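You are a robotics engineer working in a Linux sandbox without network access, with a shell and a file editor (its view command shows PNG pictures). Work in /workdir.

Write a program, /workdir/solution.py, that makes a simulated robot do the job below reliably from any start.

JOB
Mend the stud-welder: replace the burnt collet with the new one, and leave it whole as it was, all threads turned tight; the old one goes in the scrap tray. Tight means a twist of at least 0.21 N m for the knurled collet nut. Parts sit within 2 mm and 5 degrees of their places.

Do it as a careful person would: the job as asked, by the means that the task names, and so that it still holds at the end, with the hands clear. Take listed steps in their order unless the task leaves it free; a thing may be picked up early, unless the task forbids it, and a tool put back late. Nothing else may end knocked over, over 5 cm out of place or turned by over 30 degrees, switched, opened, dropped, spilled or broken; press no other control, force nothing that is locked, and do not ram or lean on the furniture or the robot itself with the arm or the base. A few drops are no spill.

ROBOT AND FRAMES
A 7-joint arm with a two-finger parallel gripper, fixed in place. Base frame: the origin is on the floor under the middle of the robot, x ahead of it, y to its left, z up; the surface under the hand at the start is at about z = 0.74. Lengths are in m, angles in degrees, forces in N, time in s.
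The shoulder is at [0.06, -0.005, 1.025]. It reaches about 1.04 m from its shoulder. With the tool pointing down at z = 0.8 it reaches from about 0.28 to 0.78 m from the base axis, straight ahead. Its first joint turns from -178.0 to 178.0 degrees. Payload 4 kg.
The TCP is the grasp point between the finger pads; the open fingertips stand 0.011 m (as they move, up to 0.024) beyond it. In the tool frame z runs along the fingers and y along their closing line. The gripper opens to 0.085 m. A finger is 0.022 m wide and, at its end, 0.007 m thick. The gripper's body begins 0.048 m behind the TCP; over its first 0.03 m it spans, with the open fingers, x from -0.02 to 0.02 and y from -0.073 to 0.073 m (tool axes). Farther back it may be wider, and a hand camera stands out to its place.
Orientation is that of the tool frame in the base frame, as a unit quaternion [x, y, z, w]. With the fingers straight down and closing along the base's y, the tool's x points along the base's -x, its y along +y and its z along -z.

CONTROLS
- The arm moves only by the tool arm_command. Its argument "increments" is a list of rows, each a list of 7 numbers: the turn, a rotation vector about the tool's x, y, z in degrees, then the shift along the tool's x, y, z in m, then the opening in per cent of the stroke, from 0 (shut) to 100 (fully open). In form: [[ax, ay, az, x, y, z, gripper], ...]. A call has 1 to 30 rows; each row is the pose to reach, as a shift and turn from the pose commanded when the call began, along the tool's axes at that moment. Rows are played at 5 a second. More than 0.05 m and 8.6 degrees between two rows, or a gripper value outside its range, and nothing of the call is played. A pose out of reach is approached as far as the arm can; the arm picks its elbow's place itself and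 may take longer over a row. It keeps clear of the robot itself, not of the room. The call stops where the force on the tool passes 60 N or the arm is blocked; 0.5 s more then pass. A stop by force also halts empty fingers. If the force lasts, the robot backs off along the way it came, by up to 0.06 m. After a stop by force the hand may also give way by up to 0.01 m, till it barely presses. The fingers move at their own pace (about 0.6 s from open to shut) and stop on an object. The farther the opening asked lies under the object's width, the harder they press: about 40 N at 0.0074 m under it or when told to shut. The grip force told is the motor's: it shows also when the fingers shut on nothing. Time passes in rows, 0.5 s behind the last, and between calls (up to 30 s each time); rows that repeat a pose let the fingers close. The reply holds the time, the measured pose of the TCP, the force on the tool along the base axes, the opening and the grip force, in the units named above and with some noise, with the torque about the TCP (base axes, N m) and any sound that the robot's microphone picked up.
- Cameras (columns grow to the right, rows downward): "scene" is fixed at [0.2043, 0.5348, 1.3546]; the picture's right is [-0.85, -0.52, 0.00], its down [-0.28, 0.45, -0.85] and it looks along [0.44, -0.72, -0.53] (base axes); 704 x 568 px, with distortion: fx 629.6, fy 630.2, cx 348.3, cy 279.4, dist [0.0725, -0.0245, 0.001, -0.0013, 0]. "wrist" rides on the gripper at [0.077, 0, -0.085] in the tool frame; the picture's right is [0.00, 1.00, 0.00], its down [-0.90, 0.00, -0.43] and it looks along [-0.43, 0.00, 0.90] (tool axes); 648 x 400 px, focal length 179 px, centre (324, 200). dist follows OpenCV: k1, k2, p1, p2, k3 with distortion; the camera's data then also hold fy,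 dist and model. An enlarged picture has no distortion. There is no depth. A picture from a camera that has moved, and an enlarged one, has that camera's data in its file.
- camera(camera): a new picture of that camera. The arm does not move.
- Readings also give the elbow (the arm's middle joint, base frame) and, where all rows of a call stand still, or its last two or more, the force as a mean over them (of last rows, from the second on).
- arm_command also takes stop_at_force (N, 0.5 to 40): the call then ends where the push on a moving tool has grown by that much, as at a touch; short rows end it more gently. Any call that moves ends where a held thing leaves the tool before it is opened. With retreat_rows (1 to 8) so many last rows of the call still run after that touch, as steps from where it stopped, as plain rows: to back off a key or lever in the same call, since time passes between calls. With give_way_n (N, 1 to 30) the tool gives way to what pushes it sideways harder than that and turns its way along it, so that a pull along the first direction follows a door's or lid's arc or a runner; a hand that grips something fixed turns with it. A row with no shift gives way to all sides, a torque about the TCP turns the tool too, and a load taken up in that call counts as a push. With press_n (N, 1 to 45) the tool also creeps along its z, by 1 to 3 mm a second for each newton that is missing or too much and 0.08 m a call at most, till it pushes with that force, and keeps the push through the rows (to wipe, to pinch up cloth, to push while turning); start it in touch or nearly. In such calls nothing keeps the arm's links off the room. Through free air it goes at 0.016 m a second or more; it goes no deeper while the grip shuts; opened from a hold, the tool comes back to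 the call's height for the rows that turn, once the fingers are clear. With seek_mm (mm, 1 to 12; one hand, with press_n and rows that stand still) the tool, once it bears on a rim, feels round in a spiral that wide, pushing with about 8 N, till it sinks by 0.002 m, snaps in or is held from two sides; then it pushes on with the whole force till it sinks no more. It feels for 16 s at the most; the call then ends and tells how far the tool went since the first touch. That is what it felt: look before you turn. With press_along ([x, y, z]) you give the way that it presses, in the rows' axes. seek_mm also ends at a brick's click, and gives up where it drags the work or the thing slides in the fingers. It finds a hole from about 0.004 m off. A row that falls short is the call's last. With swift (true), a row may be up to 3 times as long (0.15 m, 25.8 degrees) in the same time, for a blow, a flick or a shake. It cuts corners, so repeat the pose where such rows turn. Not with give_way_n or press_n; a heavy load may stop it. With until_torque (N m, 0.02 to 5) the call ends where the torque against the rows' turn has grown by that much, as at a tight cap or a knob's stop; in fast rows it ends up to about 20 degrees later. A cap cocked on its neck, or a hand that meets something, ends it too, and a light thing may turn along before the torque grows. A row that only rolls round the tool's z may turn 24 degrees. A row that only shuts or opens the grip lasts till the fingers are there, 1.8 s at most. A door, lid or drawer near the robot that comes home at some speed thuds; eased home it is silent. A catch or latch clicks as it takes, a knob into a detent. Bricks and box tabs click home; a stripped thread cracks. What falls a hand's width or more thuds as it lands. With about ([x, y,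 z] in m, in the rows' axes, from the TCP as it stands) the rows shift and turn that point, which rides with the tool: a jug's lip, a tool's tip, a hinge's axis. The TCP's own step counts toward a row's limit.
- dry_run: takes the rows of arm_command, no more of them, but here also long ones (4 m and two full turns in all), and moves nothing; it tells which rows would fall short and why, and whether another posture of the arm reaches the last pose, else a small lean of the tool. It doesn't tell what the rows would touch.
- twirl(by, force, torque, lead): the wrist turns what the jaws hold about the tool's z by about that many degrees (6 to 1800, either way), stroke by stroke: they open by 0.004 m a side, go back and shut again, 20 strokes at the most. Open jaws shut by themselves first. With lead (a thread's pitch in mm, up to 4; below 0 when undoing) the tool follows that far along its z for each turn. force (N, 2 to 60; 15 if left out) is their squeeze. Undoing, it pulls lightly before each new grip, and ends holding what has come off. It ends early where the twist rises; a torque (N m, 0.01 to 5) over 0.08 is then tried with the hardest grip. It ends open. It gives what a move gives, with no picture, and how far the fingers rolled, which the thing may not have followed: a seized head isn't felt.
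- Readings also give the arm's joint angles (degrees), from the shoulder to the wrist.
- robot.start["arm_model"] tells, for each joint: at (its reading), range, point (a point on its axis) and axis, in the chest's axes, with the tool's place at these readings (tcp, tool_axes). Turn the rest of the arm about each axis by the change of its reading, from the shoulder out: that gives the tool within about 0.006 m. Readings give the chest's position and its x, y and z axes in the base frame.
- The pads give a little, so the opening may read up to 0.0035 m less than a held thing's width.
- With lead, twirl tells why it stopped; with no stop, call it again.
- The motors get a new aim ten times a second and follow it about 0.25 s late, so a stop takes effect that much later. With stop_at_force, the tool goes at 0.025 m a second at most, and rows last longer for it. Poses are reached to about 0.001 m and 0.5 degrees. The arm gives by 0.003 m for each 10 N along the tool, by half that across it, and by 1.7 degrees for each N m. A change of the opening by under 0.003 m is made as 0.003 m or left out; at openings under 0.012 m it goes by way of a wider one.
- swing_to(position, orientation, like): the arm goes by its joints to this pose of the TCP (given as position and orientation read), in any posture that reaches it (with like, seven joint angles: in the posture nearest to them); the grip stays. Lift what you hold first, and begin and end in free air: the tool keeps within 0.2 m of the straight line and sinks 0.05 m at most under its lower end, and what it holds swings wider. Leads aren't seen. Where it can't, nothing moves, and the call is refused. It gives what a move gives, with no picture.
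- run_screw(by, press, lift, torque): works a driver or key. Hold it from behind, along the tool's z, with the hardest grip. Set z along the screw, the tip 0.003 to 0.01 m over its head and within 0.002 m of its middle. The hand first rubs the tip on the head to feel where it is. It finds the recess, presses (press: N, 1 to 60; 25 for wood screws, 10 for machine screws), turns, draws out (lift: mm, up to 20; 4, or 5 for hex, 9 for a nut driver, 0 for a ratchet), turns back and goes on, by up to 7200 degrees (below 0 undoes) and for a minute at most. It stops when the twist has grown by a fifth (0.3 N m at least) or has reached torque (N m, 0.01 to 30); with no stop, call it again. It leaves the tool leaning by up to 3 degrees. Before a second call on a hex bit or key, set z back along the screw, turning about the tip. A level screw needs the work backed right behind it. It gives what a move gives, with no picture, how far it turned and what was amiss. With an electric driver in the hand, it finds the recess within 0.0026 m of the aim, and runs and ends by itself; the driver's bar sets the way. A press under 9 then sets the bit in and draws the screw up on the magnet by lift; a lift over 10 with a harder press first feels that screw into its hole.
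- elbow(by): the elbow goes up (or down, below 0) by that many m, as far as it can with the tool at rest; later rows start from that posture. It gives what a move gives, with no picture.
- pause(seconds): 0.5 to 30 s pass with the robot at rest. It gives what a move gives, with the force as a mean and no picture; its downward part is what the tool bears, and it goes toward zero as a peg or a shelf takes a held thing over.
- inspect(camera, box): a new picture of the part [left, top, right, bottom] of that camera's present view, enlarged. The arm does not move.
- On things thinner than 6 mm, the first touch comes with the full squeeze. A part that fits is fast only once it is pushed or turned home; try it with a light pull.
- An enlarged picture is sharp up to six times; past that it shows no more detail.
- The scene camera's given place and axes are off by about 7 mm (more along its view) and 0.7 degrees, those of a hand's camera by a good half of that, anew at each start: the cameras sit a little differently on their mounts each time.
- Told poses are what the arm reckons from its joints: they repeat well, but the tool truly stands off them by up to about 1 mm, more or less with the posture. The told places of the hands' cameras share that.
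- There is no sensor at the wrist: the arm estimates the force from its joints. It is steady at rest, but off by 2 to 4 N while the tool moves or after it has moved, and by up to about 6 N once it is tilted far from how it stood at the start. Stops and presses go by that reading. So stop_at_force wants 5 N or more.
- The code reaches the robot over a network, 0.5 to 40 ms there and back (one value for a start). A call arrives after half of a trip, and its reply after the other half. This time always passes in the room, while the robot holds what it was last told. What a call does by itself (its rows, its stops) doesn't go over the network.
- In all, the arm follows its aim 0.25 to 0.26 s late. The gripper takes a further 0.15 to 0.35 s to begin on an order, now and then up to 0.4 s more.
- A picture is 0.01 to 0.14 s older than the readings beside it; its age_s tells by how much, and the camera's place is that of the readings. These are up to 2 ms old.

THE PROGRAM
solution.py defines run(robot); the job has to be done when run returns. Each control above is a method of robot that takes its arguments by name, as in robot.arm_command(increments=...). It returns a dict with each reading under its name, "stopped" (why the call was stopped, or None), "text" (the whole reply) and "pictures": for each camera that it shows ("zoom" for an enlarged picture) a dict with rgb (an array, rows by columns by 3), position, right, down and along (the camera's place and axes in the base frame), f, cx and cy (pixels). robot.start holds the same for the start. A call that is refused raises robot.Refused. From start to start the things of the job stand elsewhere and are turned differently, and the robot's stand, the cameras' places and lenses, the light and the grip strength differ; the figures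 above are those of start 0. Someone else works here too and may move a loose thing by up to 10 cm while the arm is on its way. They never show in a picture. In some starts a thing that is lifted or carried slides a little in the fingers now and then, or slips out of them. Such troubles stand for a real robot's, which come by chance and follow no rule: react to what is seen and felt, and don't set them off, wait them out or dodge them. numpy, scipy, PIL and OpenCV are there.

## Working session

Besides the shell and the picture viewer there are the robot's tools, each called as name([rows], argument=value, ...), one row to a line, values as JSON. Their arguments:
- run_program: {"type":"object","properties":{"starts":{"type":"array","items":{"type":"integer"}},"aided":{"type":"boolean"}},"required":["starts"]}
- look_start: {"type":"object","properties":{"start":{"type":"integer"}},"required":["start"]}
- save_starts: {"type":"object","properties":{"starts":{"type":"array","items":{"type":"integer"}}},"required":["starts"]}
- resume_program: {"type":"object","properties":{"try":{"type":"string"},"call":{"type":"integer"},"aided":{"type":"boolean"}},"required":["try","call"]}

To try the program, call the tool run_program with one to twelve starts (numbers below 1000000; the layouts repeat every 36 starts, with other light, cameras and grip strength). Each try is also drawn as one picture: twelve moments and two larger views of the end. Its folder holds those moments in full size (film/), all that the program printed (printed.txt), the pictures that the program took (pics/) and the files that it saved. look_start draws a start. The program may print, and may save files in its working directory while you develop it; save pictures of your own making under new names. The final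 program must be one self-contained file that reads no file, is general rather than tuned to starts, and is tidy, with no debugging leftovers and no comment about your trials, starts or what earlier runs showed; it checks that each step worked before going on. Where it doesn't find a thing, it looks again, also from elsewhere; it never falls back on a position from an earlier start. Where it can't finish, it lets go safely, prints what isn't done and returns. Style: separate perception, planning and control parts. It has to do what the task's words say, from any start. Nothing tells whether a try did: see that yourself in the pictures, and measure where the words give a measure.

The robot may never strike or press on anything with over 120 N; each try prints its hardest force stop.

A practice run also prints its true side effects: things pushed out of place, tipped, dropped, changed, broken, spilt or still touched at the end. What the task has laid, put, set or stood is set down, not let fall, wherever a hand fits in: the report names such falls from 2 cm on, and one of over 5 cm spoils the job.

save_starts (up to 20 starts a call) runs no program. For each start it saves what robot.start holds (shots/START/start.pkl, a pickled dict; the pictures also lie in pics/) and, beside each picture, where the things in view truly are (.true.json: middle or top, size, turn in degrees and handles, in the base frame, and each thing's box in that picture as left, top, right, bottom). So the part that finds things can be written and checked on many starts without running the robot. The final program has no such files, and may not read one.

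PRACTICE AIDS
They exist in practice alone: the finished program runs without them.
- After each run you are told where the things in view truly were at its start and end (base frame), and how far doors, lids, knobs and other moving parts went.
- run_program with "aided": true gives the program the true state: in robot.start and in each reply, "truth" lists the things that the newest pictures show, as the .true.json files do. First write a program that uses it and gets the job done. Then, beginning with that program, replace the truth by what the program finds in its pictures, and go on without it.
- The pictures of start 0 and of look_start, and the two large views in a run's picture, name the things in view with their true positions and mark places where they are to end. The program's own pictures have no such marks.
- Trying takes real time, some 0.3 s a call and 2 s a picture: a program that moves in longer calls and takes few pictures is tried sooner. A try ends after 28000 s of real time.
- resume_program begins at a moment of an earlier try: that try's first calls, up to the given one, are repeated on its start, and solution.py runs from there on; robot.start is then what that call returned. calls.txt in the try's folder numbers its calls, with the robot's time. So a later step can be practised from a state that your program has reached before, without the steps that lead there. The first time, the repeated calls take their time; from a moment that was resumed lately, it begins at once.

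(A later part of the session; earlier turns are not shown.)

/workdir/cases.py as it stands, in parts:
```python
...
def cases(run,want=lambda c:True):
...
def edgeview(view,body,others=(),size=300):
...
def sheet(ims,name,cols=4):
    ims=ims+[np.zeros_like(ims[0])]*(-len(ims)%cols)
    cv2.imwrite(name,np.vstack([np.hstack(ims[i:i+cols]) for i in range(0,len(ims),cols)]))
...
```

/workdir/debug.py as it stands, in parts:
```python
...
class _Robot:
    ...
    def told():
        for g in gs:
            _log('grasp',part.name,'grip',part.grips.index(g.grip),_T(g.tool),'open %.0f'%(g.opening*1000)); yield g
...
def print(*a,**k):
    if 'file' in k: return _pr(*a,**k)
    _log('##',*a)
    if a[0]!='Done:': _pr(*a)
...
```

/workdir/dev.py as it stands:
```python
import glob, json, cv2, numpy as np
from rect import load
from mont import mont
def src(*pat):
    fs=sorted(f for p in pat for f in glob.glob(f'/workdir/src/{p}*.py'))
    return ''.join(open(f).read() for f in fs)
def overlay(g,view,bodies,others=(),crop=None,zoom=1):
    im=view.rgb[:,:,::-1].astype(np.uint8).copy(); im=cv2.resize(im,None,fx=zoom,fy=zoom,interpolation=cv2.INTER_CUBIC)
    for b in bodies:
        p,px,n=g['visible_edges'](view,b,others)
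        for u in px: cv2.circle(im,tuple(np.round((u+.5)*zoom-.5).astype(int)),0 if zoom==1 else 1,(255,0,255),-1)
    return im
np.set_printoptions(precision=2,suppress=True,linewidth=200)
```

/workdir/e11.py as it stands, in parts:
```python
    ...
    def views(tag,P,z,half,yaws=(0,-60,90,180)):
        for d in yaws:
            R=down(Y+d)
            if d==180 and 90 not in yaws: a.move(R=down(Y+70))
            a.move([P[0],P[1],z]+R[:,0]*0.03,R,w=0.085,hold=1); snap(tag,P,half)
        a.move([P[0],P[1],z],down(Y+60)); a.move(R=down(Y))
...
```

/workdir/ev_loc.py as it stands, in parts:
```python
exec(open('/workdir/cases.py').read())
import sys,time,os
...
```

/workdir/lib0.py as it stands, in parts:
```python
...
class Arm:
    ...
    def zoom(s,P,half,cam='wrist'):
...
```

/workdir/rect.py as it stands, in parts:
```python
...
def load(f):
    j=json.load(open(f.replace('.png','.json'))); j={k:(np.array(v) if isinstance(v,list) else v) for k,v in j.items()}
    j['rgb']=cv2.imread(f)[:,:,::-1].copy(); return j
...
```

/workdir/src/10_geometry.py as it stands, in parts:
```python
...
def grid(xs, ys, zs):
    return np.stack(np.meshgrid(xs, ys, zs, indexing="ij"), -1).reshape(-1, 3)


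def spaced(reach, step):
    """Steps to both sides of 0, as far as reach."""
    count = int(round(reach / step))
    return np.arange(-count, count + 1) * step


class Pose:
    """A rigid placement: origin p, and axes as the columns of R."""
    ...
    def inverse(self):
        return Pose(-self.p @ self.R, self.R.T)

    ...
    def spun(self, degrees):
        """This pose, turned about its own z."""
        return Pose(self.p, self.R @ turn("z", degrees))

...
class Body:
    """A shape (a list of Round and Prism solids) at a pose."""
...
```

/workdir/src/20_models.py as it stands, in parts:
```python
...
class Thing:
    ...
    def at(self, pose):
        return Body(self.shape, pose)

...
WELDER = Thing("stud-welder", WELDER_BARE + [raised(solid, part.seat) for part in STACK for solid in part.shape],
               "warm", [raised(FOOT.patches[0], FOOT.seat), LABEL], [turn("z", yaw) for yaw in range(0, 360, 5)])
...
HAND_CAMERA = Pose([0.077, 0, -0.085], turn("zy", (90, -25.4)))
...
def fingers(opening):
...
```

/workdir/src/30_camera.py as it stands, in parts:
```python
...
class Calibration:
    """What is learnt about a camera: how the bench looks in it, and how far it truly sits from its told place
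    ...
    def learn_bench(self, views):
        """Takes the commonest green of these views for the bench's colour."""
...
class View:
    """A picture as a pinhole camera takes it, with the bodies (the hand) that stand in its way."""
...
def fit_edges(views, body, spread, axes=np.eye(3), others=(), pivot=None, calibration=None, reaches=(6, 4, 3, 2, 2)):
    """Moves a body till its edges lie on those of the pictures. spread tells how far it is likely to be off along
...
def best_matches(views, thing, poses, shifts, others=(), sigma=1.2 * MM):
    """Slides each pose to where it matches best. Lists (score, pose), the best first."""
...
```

```bash
cd /workdir && for d in runs/036*; do echo == $d; grep "@@\|twirl\|heard\|##" $d/log.txt | sed 's/^\[[^]]*\]//; s/t rose to the torque asked for/T/; s/ z 85.*//' | tr '\n' ' ' | sed 's/   */ /g; s/twirl //g; s/\.0//g; s/@@ //g'; echo; done
```

```text
== runs/036_start110
 heard pop start yaw [-90] grip 35.9 100 11 T 1 T 2 T [-104] 100 2 T 1 T 80 [-105] 67 T 2 T 1 T [-104] 100 11 T 1 T 1 T [-104] 100 35 T 2 T 2 T [-104] 100 41 T 2 T 2 T [-104] 100 42 T 1 T 1 T [-104] 100 68 T 17 T 66 T [-106] 
== runs/036_start111
 heard pop start yaw [-90] grip 32.6 100 11 T 1 T 1 T [-104] 100 1 T 2 T 36 T [-104] 100 1 T 1 T 2 T [-103] 100 11 T 2 T 2 T [-103] 100 21 T 2 T 1 T [-103] 100 41 T 1 T 80 [-105] 100 42 T 2 T 2 T [-103] 100 60 T 2 T 80 [-104] 
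== runs/036_start116
 heard pop start yaw [-90] grip 42.5 100 11 T 2 T 2 T [-105] 74 T 2 T 1 T [-105] 99 11 T 11 T 2 T [-104] 100 11 T 2 T 2 T [-105] 100 21 T 12 T 2 T [-105] 100 41 T 2 T 2 T [-105] 100 48 T 11 T 11 T [-105] 100 67 T 1 T 11 T [-105] 
== runs/036_start120
 heard pop start yaw [-135] grip 39.5 100 11 T 1 T 2 T [-149] 100 2 T 1 T 1 T [-149] 67 T 2 T 2 T [-149] 100 11 T 2 T 2 T [-149] 100 22 T 2 T 2 T [-149] 100 41 T 2 T 2 T [-149] 100 42 T 2 T 2 T [-149] 100 68 T 0 T 10 T [-150] 
== runs/036_start125
 heard pop start yaw [-90] grip 32.3 100 11 T 1 T 2 T [-103] 73 T 1 T 2 T [-103] 68 T 2 T 2 T [-103] 100 11 T 2 T 1 T [-103] 100 21 T 1 T 11 T [-103] 100 32 T 9 T 2 T [-104] 100 48 T 15 T 11 T [-103] 100 68 T 1 T 11 T [-104] 
== runs/036_start127
 heard pop start yaw [-90] grip 42.6 100 11 T 1 T 1 T [-105] 100 1 T 1 T 1 T [-105] 100 2 T 1 T 1 T [-105] 100 11 T 1 T 2 T [-105] 100 42 T 1 T 10 T [-106] 100 41 T 1 T 1 T [-104] 100 41 T 1 T 2 T [-105] 100 67 T 0 T 10 T [-106] 
```

```bash
cd /workdir && ls runs/034_start125/pics | grep png | head -24 | tr '\n' ' '; sed -n 14,32p runs/034_start125/calls.txt | tr '\n' ';'; cat > /tmp/c.py <<'EOF'
exec(open('/workdir/cases.py').read())
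import glob
cal=Calibration()
fs=[f for f in sorted(glob.glob('/workdir/runs/034_start125/pics/*zoom.png')) if int(f.split('/')[-1][:3])<33]
cal.learn_bench([View(load('/workdir/runs/034_start125/pics/000_wrist.png'),cal)])
def mk(f):
    j=load(f); v=View(j,cal); tool=v.told@HAND_CAMERA.inverse(); v.screens=[Body(fingers(.085),tool)]; return v
welder=Pose([.6374,-.0812,.74]); views=[]; ims=[]
for f in fs:
    views.append(mk(f))
    if len(views) == 1:
        poses = [welder.spun(half + yaw) for half in (0, 180) for yaw in spaced(6, 2)]
        m=best_matches(views, WELDER, poses, grid(spaced(0.024, 0.002), spaced(0.024, 0.002), [0.0])); print([(round(s,3),p.p*1000,round(p.yaw)) for s,p in m[:5]])
        welder = m[0][1]
    fit = fit_edges(views, WELDER.at(welder), [0.01, 0.01, 0, 0, 0, 0.05], calibration=cal, reaches=(12, 8, 5, 3, 2, 2))
    welder = fit.pose; print(f[-12:],fit.support,welder.p*1000,welder.yaw,cal.offset*([1000]*3+[57.3]*3))
sheet([edgeview(v,WELDER.at(welder),(),450) for v in views],'v/c.png',3)
EOF
rm -f v/*; python3 /tmp/c.py
```

```text
000_scene.png 000_wrist.png 004_wrist.png 007_wrist.png 009_wrist.png 012_wrist.png 014_wrist.png 019_zoom.png 022_zoom.png 026_zoom.png 029_zoom.png 034_zoom.png 037_zoom.png 042_wrist.png 045_wrist.png 047_wrist.png 050_wrist.png 052_wrist.png 057_zoom.png 060_zoom.png 064_zoom.png 067_zoom.png 072_zoom.png 075_zoom.png 14 33.6 s elbow;15 33.6 s inspect;16 33.9 s dry_run;17 36.0 s arm_command;18 36.0 s inspect;19 36.2 s dry_run;20 38.5 s arm_command;21 38.5 s inspect;22 38.8 s dry_run;23 41.3 s arm_command;24 41.3 s inspect;25 41.6 s dry_run;26 44.4 s arm_command;27 46.2 s elbow;28 46.2 s inspect;29 46.6 s dry_run;30 48.7 s arm_command;31 48.7 s inspect;32 51.2 s arm_command;[(0.708, array([643.4, -75.2, 740.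 ]), 0), (0.6, array([643.4, -75.2, 740. ]), 2), (0.581, array([643.4, -77.2, 740. ]), -2), (0.567, array([643.4, -75.2, 740. ]), 180), (0.499, array([643.4, -77.2, 740. ]), -4)]
019_zoom.png 0.8699553221939925 [640.99 -76.39 740.  ] -0.04072790751553545 [ 0.25 -0.34  0.69 -0.02 -0.54 -0.26]
022_zoom.png 0.8434656141123904 [637.89 -77.45 740.  ] -0.08161083872462081 [-3.32 -0.21 -0.05  0.02 -0.45 -0.24]
026_zoom.png 0.7005455198158382 [640.19 -78.84 740.  ] -0.1457964184223993 [-1.83  1.97  0.08  0.22 -0.36 -0.05]
029_zoom.png 0.7200284757389379 [640.17 -78.96 740.  ] -0.28742467195285315 [-1.9   2.29  0.81  0.31 -0.39  0.03]
```

```bash
cd /workdir && ls && wc -l src/* && cat build.sh && cat src/00_head.py src/10_geometry.py src/20_models.py
```

```text
D.pkl
__pycache__
ba.py
build.sh
cal.pkl
cal2.pkl
cal3.pkl
cases.py
debug.py
dev.py
dims1.py
dims2.py
e1.py
e10.py
e11.py
e2.py
e3.py
e4.py
e5.py
e6.py
e7.py
e8.py
e9.py
ed.py
ev_bor.py
ev_hand.py
ev_loc.py
evall.sh
exp.py
exp_drop.py
exp_edge.py
exp_tight.py
lib0.py
mont.py
pics
prof.py
rect.py
runs
shots
solution.py
src
start0
supdist.py
t.py
v
   27 src/00_head.py
  231 src/10_geometry.py
  153 src/20_models.py
  265 src/30_camera.py
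  223 src/35_finding.py
  417 src/50_planning.py
  127 src/60_control.py
  179 src/70_looking.py
  174 src/80_handling.py
  101 src/90_job.py
 1897 total
#!/bin/bash
cd /workdir; cat src/*.py "$@" > solution.py; python3 -m py_compile solution.py && (python3 -m pyflakes solution.py 2>/dev/null | head)
"""Mend a stud-welder: swap its burnt collet for the new one and put the head together again.

The head is a stack on one upright spindle: collet, knurled nut, spatter guard, and the gun foot on two pins.
Parts of this file: geometry, models of the things, perception, planning, control, the job.
Lengths are in m, angles in degrees and forces in N, unless it says otherwise.
"""
from bisect import insort
from collections import namedtuple
from copy import copy
from dataclasses import dataclass, replace
from functools import cache
from itertools import islice, product

import cv2
import numpy as np
from scipy import ndimage
from scipy.spatial.transform import Rotation


class Mishap(Exception):
    """A step went wrong in a way that another try may mend."""


class GiveUp(Exception):
    """The job can't be finished."""


# ======================================================================================================
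# Geometry
# ======================================================================================================

MM = 0.001
X_AXIS, Y_AXIS, UP = np.eye(3)


def turn(axis, degrees):
    return Rotation.from_euler(axis, degrees, degrees=True).as_matrix()


def turn_about(vector, degrees=1.0):
    return Rotation.from_rotvec(np.multiply(vector, degrees), degrees=True).as_matrix()


def wrap(degrees, period=360.0):
    return (degrees + period / 2) % period - period / 2


def bearing(vector):
    return float(np.degrees(np.arctan2(vector[1], vector[0])))


def at_height(point, z):
    return np.array([point[0], point[1], z], float)


def flat_distance(a, b):
    return float(np.hypot(a[0] - b[0], a[1] - b[1]))


def angle_between(a, b):
    return float(np.degrees(np.arctan2(np.linalg.norm(np.cross(a, b)), np.dot(a, b))))


def unit(vector):
    return vector / np.linalg.norm(vector)


def grid(xs, ys, zs):
    return np.stack(np.meshgrid(xs, ys, zs, indexing="ij"), -1).reshape(-1, 3)


def spaced(reach, step):
    """Steps to both sides of 0, as far as reach."""
    count = int(round(reach / step))
    return np.arange(-count, count + 1) * step


class Pose:
    """A rigid placement: origin p, and axes as the columns of R."""

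    def __init__(self, p, R=None):
        self.p = np.array(p, float)
        self.R = np.eye(3) if R is None else np.array(R, float)

    def __matmul__(self, other):
        return Pose(self.apply(other.p), self.R @ other.R)

    def apply(self, points):
        return np.asarray(points, float) @ self.R.T + self.p

    def undo(self, points):
        return (np.asarray(points, float) - self.p) @ self.R

    def inverse(self):
        return Pose(-self.p @ self.R, self.R.T)

    def shifted(self, by):
        return Pose(self.p + by, self.R)

    def turned(self, R, about):
        """This pose, turned by R about a point."""
        return Pose(about + R @ (self.p - about), R @ self.R)

    def spun(self, degrees):
        """This pose, turned about its own z."""
        return Pose(self.p, self.R @ turn("z", degrees))

    def turn_to(self, other):
        """The rotation vector, about this pose's own axes, that leads to the other's orientation."""
        return Rotation.from_matrix(self.R.T @ other.R).as_rotvec(degrees=True)

    @property
    def axis(self):
        return self.R[:, 2]

    @property
    def yaw(self):
        return bearing(self.R[:, 0])

    @property
    def lean(self):
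        return angle_between(self.axis, UP)


ORIGIN = Pose(np.zeros(3))


class Round:
    """A cylinder or cone along z, sizes in mm. edges names what shows of it in a picture:
    t top rim, b bottom rim, s sides, h top of the bore, u underside of the bore."""

    def __init__(self, radius, z0, z1, top_radius=None, bore=0.0, at=(0, 0), edges=""):
        self.r0, self.r1 = radius * MM, (radius if top_radius is None else top_radius) * MM
        self.z0, self.z1, self.bore = z0 * MM, z1 * MM, bore * MM
        self.centre, self.edges = np.array([at[0], at[1], 0.0]) * MM, edges
        widest = max(self.r0, self.r1)
        self.low, self.high = self.centre + (-widest, -widest, self.z0), self.centre + (widest, widest, self.z1)

    def distance(self, q):
        r, z = np.hypot(q[..., 0] - self.centre[0], q[..., 1] - self.centre[1]), q[..., 2]
        side = r - (self.r0 + (self.r1 - self.r0) * np.clip((z - self.z0) / (self.z1 - self.z0), 0, 1))
        if self.bore:
            side = np.maximum(side, self.bore - r)
        return _extruded(side, np.maximum(self.z0 - z, z - self.z1))

    def _ring(self, radius, z, count):
        a = (np.arange(count) + 0.5) * 2 * np.pi / count
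        points = np.stack([radius * np.cos(a), radius * np.sin(a), np.full(count, z)], 1) + self.centre
        return points, np.stack([-np.sin(a), np.cos(a), np.zeros(count)], 1)

    def hull(self):
        return np.vstack([self._ring(self.r0, self.z0, 20)[0], self._ring(self.r1, self.z1, 20)[0]])

    def outline(self, eye, spacing):
        """Lists (points, tangents) of each edge, as seen from eye."""
        rings = {"t": (self.r1, self.z1), "b": (self.r0, self.z0), "h": (self.bore, self.z1)}
        if eye[2] < self.z0:
            rings["u"] = (self.bore, self.z0)
        found = [self._ring(r, z, max(12, int(2 * np.pi * r / spacing)))
                 for key, (r, z) in rings.items() if key in self.edges]
        e = eye - self.centre
        grazing = (self.r0 + (self.r1 - self.r0) * (e[2] - self.z0) / (self.z1 - self.z0)) / max(np.hypot(*e[:2]), 1e-9)
        if "s" in self.edges and abs(grazing) < 1:
            for sign in (-1, 1):
                a = np.arctan2(e[1], e[0]) + sign * np.arccos(grazing)
                out = np.array([np.cos(a), np.sin(a), 0.0])
                found.append(_segment(self.centre + self.r0 * out + self.z0 * UP,
                                      self.centre + self.r1 * out + self.z1 * UP, spacing))
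        return found


class Prism:
    """A convex polygon (corners anticlockwise) drawn out along z, sizes in mm. edges: t top, b bottom outline."""

    def __init__(self, corners, z0, z1, edges=""):
        self.corners, self.z0, self.z1, self.edges = np.array(corners, float) * MM, z0 * MM, z1 * MM, edges
        sides = np.roll(self.corners, -1, 0) - self.corners
        self.normals = sides[:, ::-1] * (1, -1) / np.linalg.norm(sides, axis=1, keepdims=True)
        self.limits = np.sum(self.normals * self.corners, 1)
        self.low, self.high = np.append(self.corners.min(0), self.z0), np.append(self.corners.max(0), self.z1)

    def distance(self, q):
        side = (q[..., :2] @ self.normals.T - self.limits).max(-1)
        return _extruded(side, np.maximum(self.z0 - q[..., 2], q[..., 2] - self.z1))

    def _polygon(self, z):
        return np.column_stack([self.corners, np.full(len(self.corners), z)])

    def hull(self):
        return np.vstack([self._polygon(self.z0), self._polygon(self.z1)])

    def outline(self, eye, spacing):
        polygons = [self._polygon(z) for key, z in (("t", self.z1), ("b", self.z0)) if key in self.edges]
        return [_segment(a, b, spacing) for polygon in polygons for a, b in zip(polygon, np.roll(polygon, -1, 0))]


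def slab(length_x, length_y, z0, z1, corner=0.0, at=(0, 0), edges=""):
    """A box with rounded upright corners, sizes in mm."""
    core, corners = np.array([length_x, length_y]) / 2 - corner, []
    for quadrant, signs in enumerate([(1, 1), (-1, 1), (-1, -1), (1, -1)]):
        for a in (quadrant + np.linspace(0, 1, 6 if corner else 1)) * np.pi / 2:
            corners.append(at + core * signs + corner * np.array([np.cos(a), np.sin(a)]))
    return Prism(corners, z0, z1, edges)


def _extruded(a, b):
    return np.hypot(np.maximum(a, 0), np.maximum(b, 0)) + np.minimum(np.maximum(a, b), 0)


def _segment(a, b, spacing):
    length = np.linalg.norm(b - a)
    count = max(1, int(length / spacing))
    return a + np.outer((np.arange(count) + 0.5) / count, b - a), np.tile((b - a) / length, (count, 1))


@dataclass(eq=False)
class Body:
    """A shape (a list of Round and Prism solids) at a pose."""
    shape: list
    pose: Pose

    def distance(self, points):
        q = self.pose.undo(points)
        return np.min([solid.distance(q) for solid in self.shape], axis=0)

    def hides(self, points, eye, depth):
        """Which of the points' lines of sight to the eye pass through the body by more than depth."""
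        start = self.pose.undo(points)
        sight = self.pose.undo(eye) - start
        sight[np.abs(sight) < 1e-9] = 1e-9
        hidden = np.zeros(len(start), bool)
        for solid in self.shape:
            low, high = (solid.low - start) / sight, (solid.high - start) / sight
            enter, leave = np.maximum(np.minimum(low, high).max(1), 0), np.minimum(np.maximum(low, high).min(1), 0.9)
            hit = (enter < leave) & ~hidden
            if hit.any():
                steps = enter[hit, None] + (leave - enter)[hit, None] * np.linspace(0.02, 0.98, 20)
                hidden[hit] = solid.distance(start[hit, None] + steps[..., None] * sight[hit, None]).min(1) < -depth
        return hidden

    def hulls(self):
        return [self.pose.apply(solid.hull()) for solid in self.shape]

    def corners(self):
        return np.vstack(self.hulls())

    def underside(self):
        return self.corners()[:, 2].min()

    def skin(self, step=3 * MM):
        """Points spread over the body's surface."""
        solids = [grid(*(np.linspace(a, b, int((b - a) / step) + 2) for a, b in zip(solid.low, solid.high)))
                  for solid in self.shape]
        points = self.pose.apply(np.vstack(solids))
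        depth = self.distance(points)
        return np.vstack([points[(depth < 0.2 * step) & (depth > -0.8 * step)], self.corners()])


# ======================================================================================================
# Models of the things (shapes in mm, each with its origin in the middle of its underside)
# ======================================================================================================

BENCH = 0.74
SIDES = (-1, 1)


@dataclass(eq=False)
class Thing:
    name: str
    shape: list
    colour: str         # the colour that it is known by
    patches: list       # the solids that show this colour
    rests: list         # the orientations in which it may be found

    def at(self, pose):
        return Body(self.shape, pose)

    @property
    def mark(self):
        """The middle of its main patch of colour."""
        return (self.patches[0].low + self.patches[0].high) / 2


@dataclass(eq=False)
class Grip:
    width: float                # across the pads
    at: np.ndarray              # the point of the part between the pads
    line: np.ndarray = None     # along which the pads close; None for any line that is square to the part's axis
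    spares: tuple = ()          # solids of the part that the fingers have to keep off
    leans: tuple = ()           # further leans at which this grip may set the part down, as it rocks upright from them


@dataclass(eq=False)
class Part(Thing):
    grips: list         # the proper grip, then those that only serve to get the part into the open
    seat: float         # the height of its underside on the welder
    entry: float        # the height of what it is slipped over or into
    leans: tuple        # the leans of its axis at which it can be set down
    waist: float = None     # the height about which it looks much the same either way up, if it does

    @property
    def grip(self):
        return self.grips[0]

    @property
    def is_round(self):
        return self.grip.line is None


def grip(width, z, y=0, **more):
    return Grip(width * MM, np.array([0, y, z]) * MM, **more)


def round_rests(lying):
    return [np.eye(3), turn("y", 180)] + [turn("yz", (lying, yaw)) for yaw in range(0, 360, 15)]


def collet(name, colour):
    shape = [Round(5.8, 0, 17.4, edges="bs"), Round(9, 17.4, 21.9, edges="tbs"), Round(5.9, 21.9, 47.8, edges="s"),
             Round(5.9, 47.8, 53.9, top_radius=4.62, edges="ts")]
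    return Part(name, shape, colour, [Round(5, 26, 48)], round_rests(97),
                [grip(12, 41), grip(18, 20), grip(54, 27, line=UP)],
                seat=78 * MM, entry=95 * MM, leans=(0, 97), waist=19.7 * MM)


NEW_COLLET, BURNT_COLLET = collet("new collet", "warm"), collet("burnt collet", "dark")
NUT = Part("collet nut",
           [Round(15.75, 0, 16, bore=11.15, edges="bsu"), Round(14.75, 16, 20, bore=6.7, edges="th")],
           "warm", [Round(15, 2, 18, bore=11)], round_rests(90),
           [grip(32, 12), grip(20, 10, line=UP)],
           seat=85 * MM, entry=132 * MM, leans=(0, 90, 180), waist=10 * MM)
GUARD = Part("spatter guard",
             [Round(19.7, 0, 13.2, bore=17.45, edges="bsu"), Round(19.9, 13.2, 15.8, bore=8.35, edges="thu")],
             "pale", [Round(19, 8, 15, bore=12)], round_rests(90),
             [grip(40, 9), grip(16, 8, line=UP)],
             seat=93 * MM, entry=132 * MM, leans=(0, 90, 180), waist=7.9 * MM)
FOOT_PLATE = slab(38.2, 128, 0, 9, corner=8.2, edges="tb")
FOOT = Part("gun foot",
            [FOOT_PLATE, Round(14.9, 9, 26.1, bore=10.9, edges="tsh"),
             *(Round(4.15, 5, 9.01, at=(0, 52 * side), edges="t") for side in SIDES)],
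            "warm", [Round(14.5, 12, 26, bore=11)],
            [turn("yz", (lean, yaw)) for lean in (0, 97, -97) for yaw in range(0, 180, 6)],
            [grip(38, 7, line=X_AXIS), grip(30, 21.5, line=Y_AXIS, spares=(FOOT_PLATE,), leans=(40,)),
             grip(30, 21.5, spares=(FOOT_PLATE,)), grip(26, 13, line=UP),
             *(grip(38, 7, 42 * side, line=X_AXIS) for side in SIDES),
             *(grip(9, 4.5, 38 * side, line=UP) for side in SIDES)],
            seat=122.3 * MM, entry=134 * MM, leans=(0,))
STACK = (BURNT_COLLET, NUT, GUARD, FOOT)

THREAD_PITCH, THREAD_LENGTH = 1.5 * MM, 4.5 * MM

LABEL = slab(12.15, 85.6, 0, 7.7, at=(-51.2, 0), edges="t")
WELDER_PLATE = [slab(118.7, 148.7, 0, 6.7, edges="t")]
WELDER_WORKS = [
    LABEL,
    *(Round(6.9, 5, 8.2, at=(46.1 * a, 60.25 * b), edges="t") for a in SIDES for b in SIDES),    # washers
    Round(36, 6, 24), Round(30, 24, 61),                                                         # body
    Prism([(25.2, 0), (11, 60.3), (7, 63.3), (-7, 63.3), (-11, 60.3), (-25.2, 0),
           (-11, -60.3), (-7, -63.3), (7, -63.3), (11, -60.3)], 60, 69.7, edges="t"),            # yoke
    Round(12, 69, 82, bore=6.05), Round(9.7, 82, 95.1, bore=6.05, edges="tsh"),                  # spindle
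    *(Round(5.95, 69, 122.2, at=(0, 52 * side), edges="ts") for side in SIDES),                  # legs
    *(Round(3.9, 122.2, 130, at=(0, 52 * side), edges="s") for side in SIDES),                   # pins
    *(Round(3.9, 130, 134.2, top_radius=2.75, at=(0, 52 * side), edges="t") for side in SIDES),
    Prism([(9.5, -28.5), (36.5, -61), (53.5, -47), (26.5, -14.5)], 10, 52),                      # cable
    Prism([(36.5, -61), (92.5, -128.5), (109.5, -114.5), (53.5, -47)], 0, 22)]                   # plug
WELDER_BARE = WELDER_PLATE + WELDER_WORKS


def altered(solid, **changes):
    twin = copy(solid)
    vars(twin).update(changes)
    return twin


def raised(solid, by):
    return altered(solid, z0=solid.z0 + by, z1=solid.z1 + by, low=solid.low + by * UP, high=solid.high + by * UP)


WELDER = Thing("stud-welder", WELDER_BARE + [raised(solid, part.seat) for part in STACK for solid in part.shape],
               "warm", [raised(FOOT.patches[0], FOOT.seat), LABEL], [turn("z", yaw) for yaw in range(0, 360, 5)])

TRAY_SIZE, TRAY_FLOOR, TRAY_RIM = np.array([150, 110]), 4, 25
TRAY = [slab(*TRAY_SIZE, 0, TRAY_FLOOR),
        *(slab(4, TRAY_SIZE[1], 0, TRAY_RIM, at=(side * (TRAY_SIZE[0] / 2 - 2), 0)) for side in SIDES),
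        *(slab(TRAY_SIZE[0], 4, 0, TRAY_RIM, at=(0, side * (TRAY_SIZE[1] / 2 - 2))) for side in SIDES)]

# ---- the hand, in the tool's frame -------------------------------------------------------------------

FULLY_OPEN, PAD_WIDTH = 0.085, 0.022
HAND_CAMERA = Pose([0.077, 0, -0.085], turn("zy", (90, -25.4)))
HAND_BACK = [Round(40, -200, -95), Round(48, -360, -200),                                   # housing and wrist
             slab(60, 44, -135, -82, at=(70, 0)), slab(46, 94, -195, -143, at=(53, 0)),     # cameras
             slab(22, 38, -152, -103, at=(-46, 0))]                                         # junction box


def fingertip(opening):
    """How far the fingertips stand beyond the TCP."""
    return float(np.interp(opening, [0.02, 0.04, 0.06, FULLY_OPEN], [0.024, 0.0225, 0.019, 0.011]))


def fingers(opening):
    inner, tip = opening / MM / 2, fingertip(opening) / MM
    shape = [slab(42, 70, -95, -52), slab(28, 140, -108, -56)]
    for side in SIDES:
        shape += [slab(22, 7, tip - 37.5, tip, at=(0, side * (inner + 3.5))),
                  slab(16, 8, tip - 45, tip - 5, at=(0, side * (inner + 10))),
                  slab(28, 34, tip - 70, tip - 38, at=(0, side * (inner + 17))),
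                  slab(40, 16, tip - 70, tip - 45, at=(0, side * (inner + 5)))]
    return shape
```

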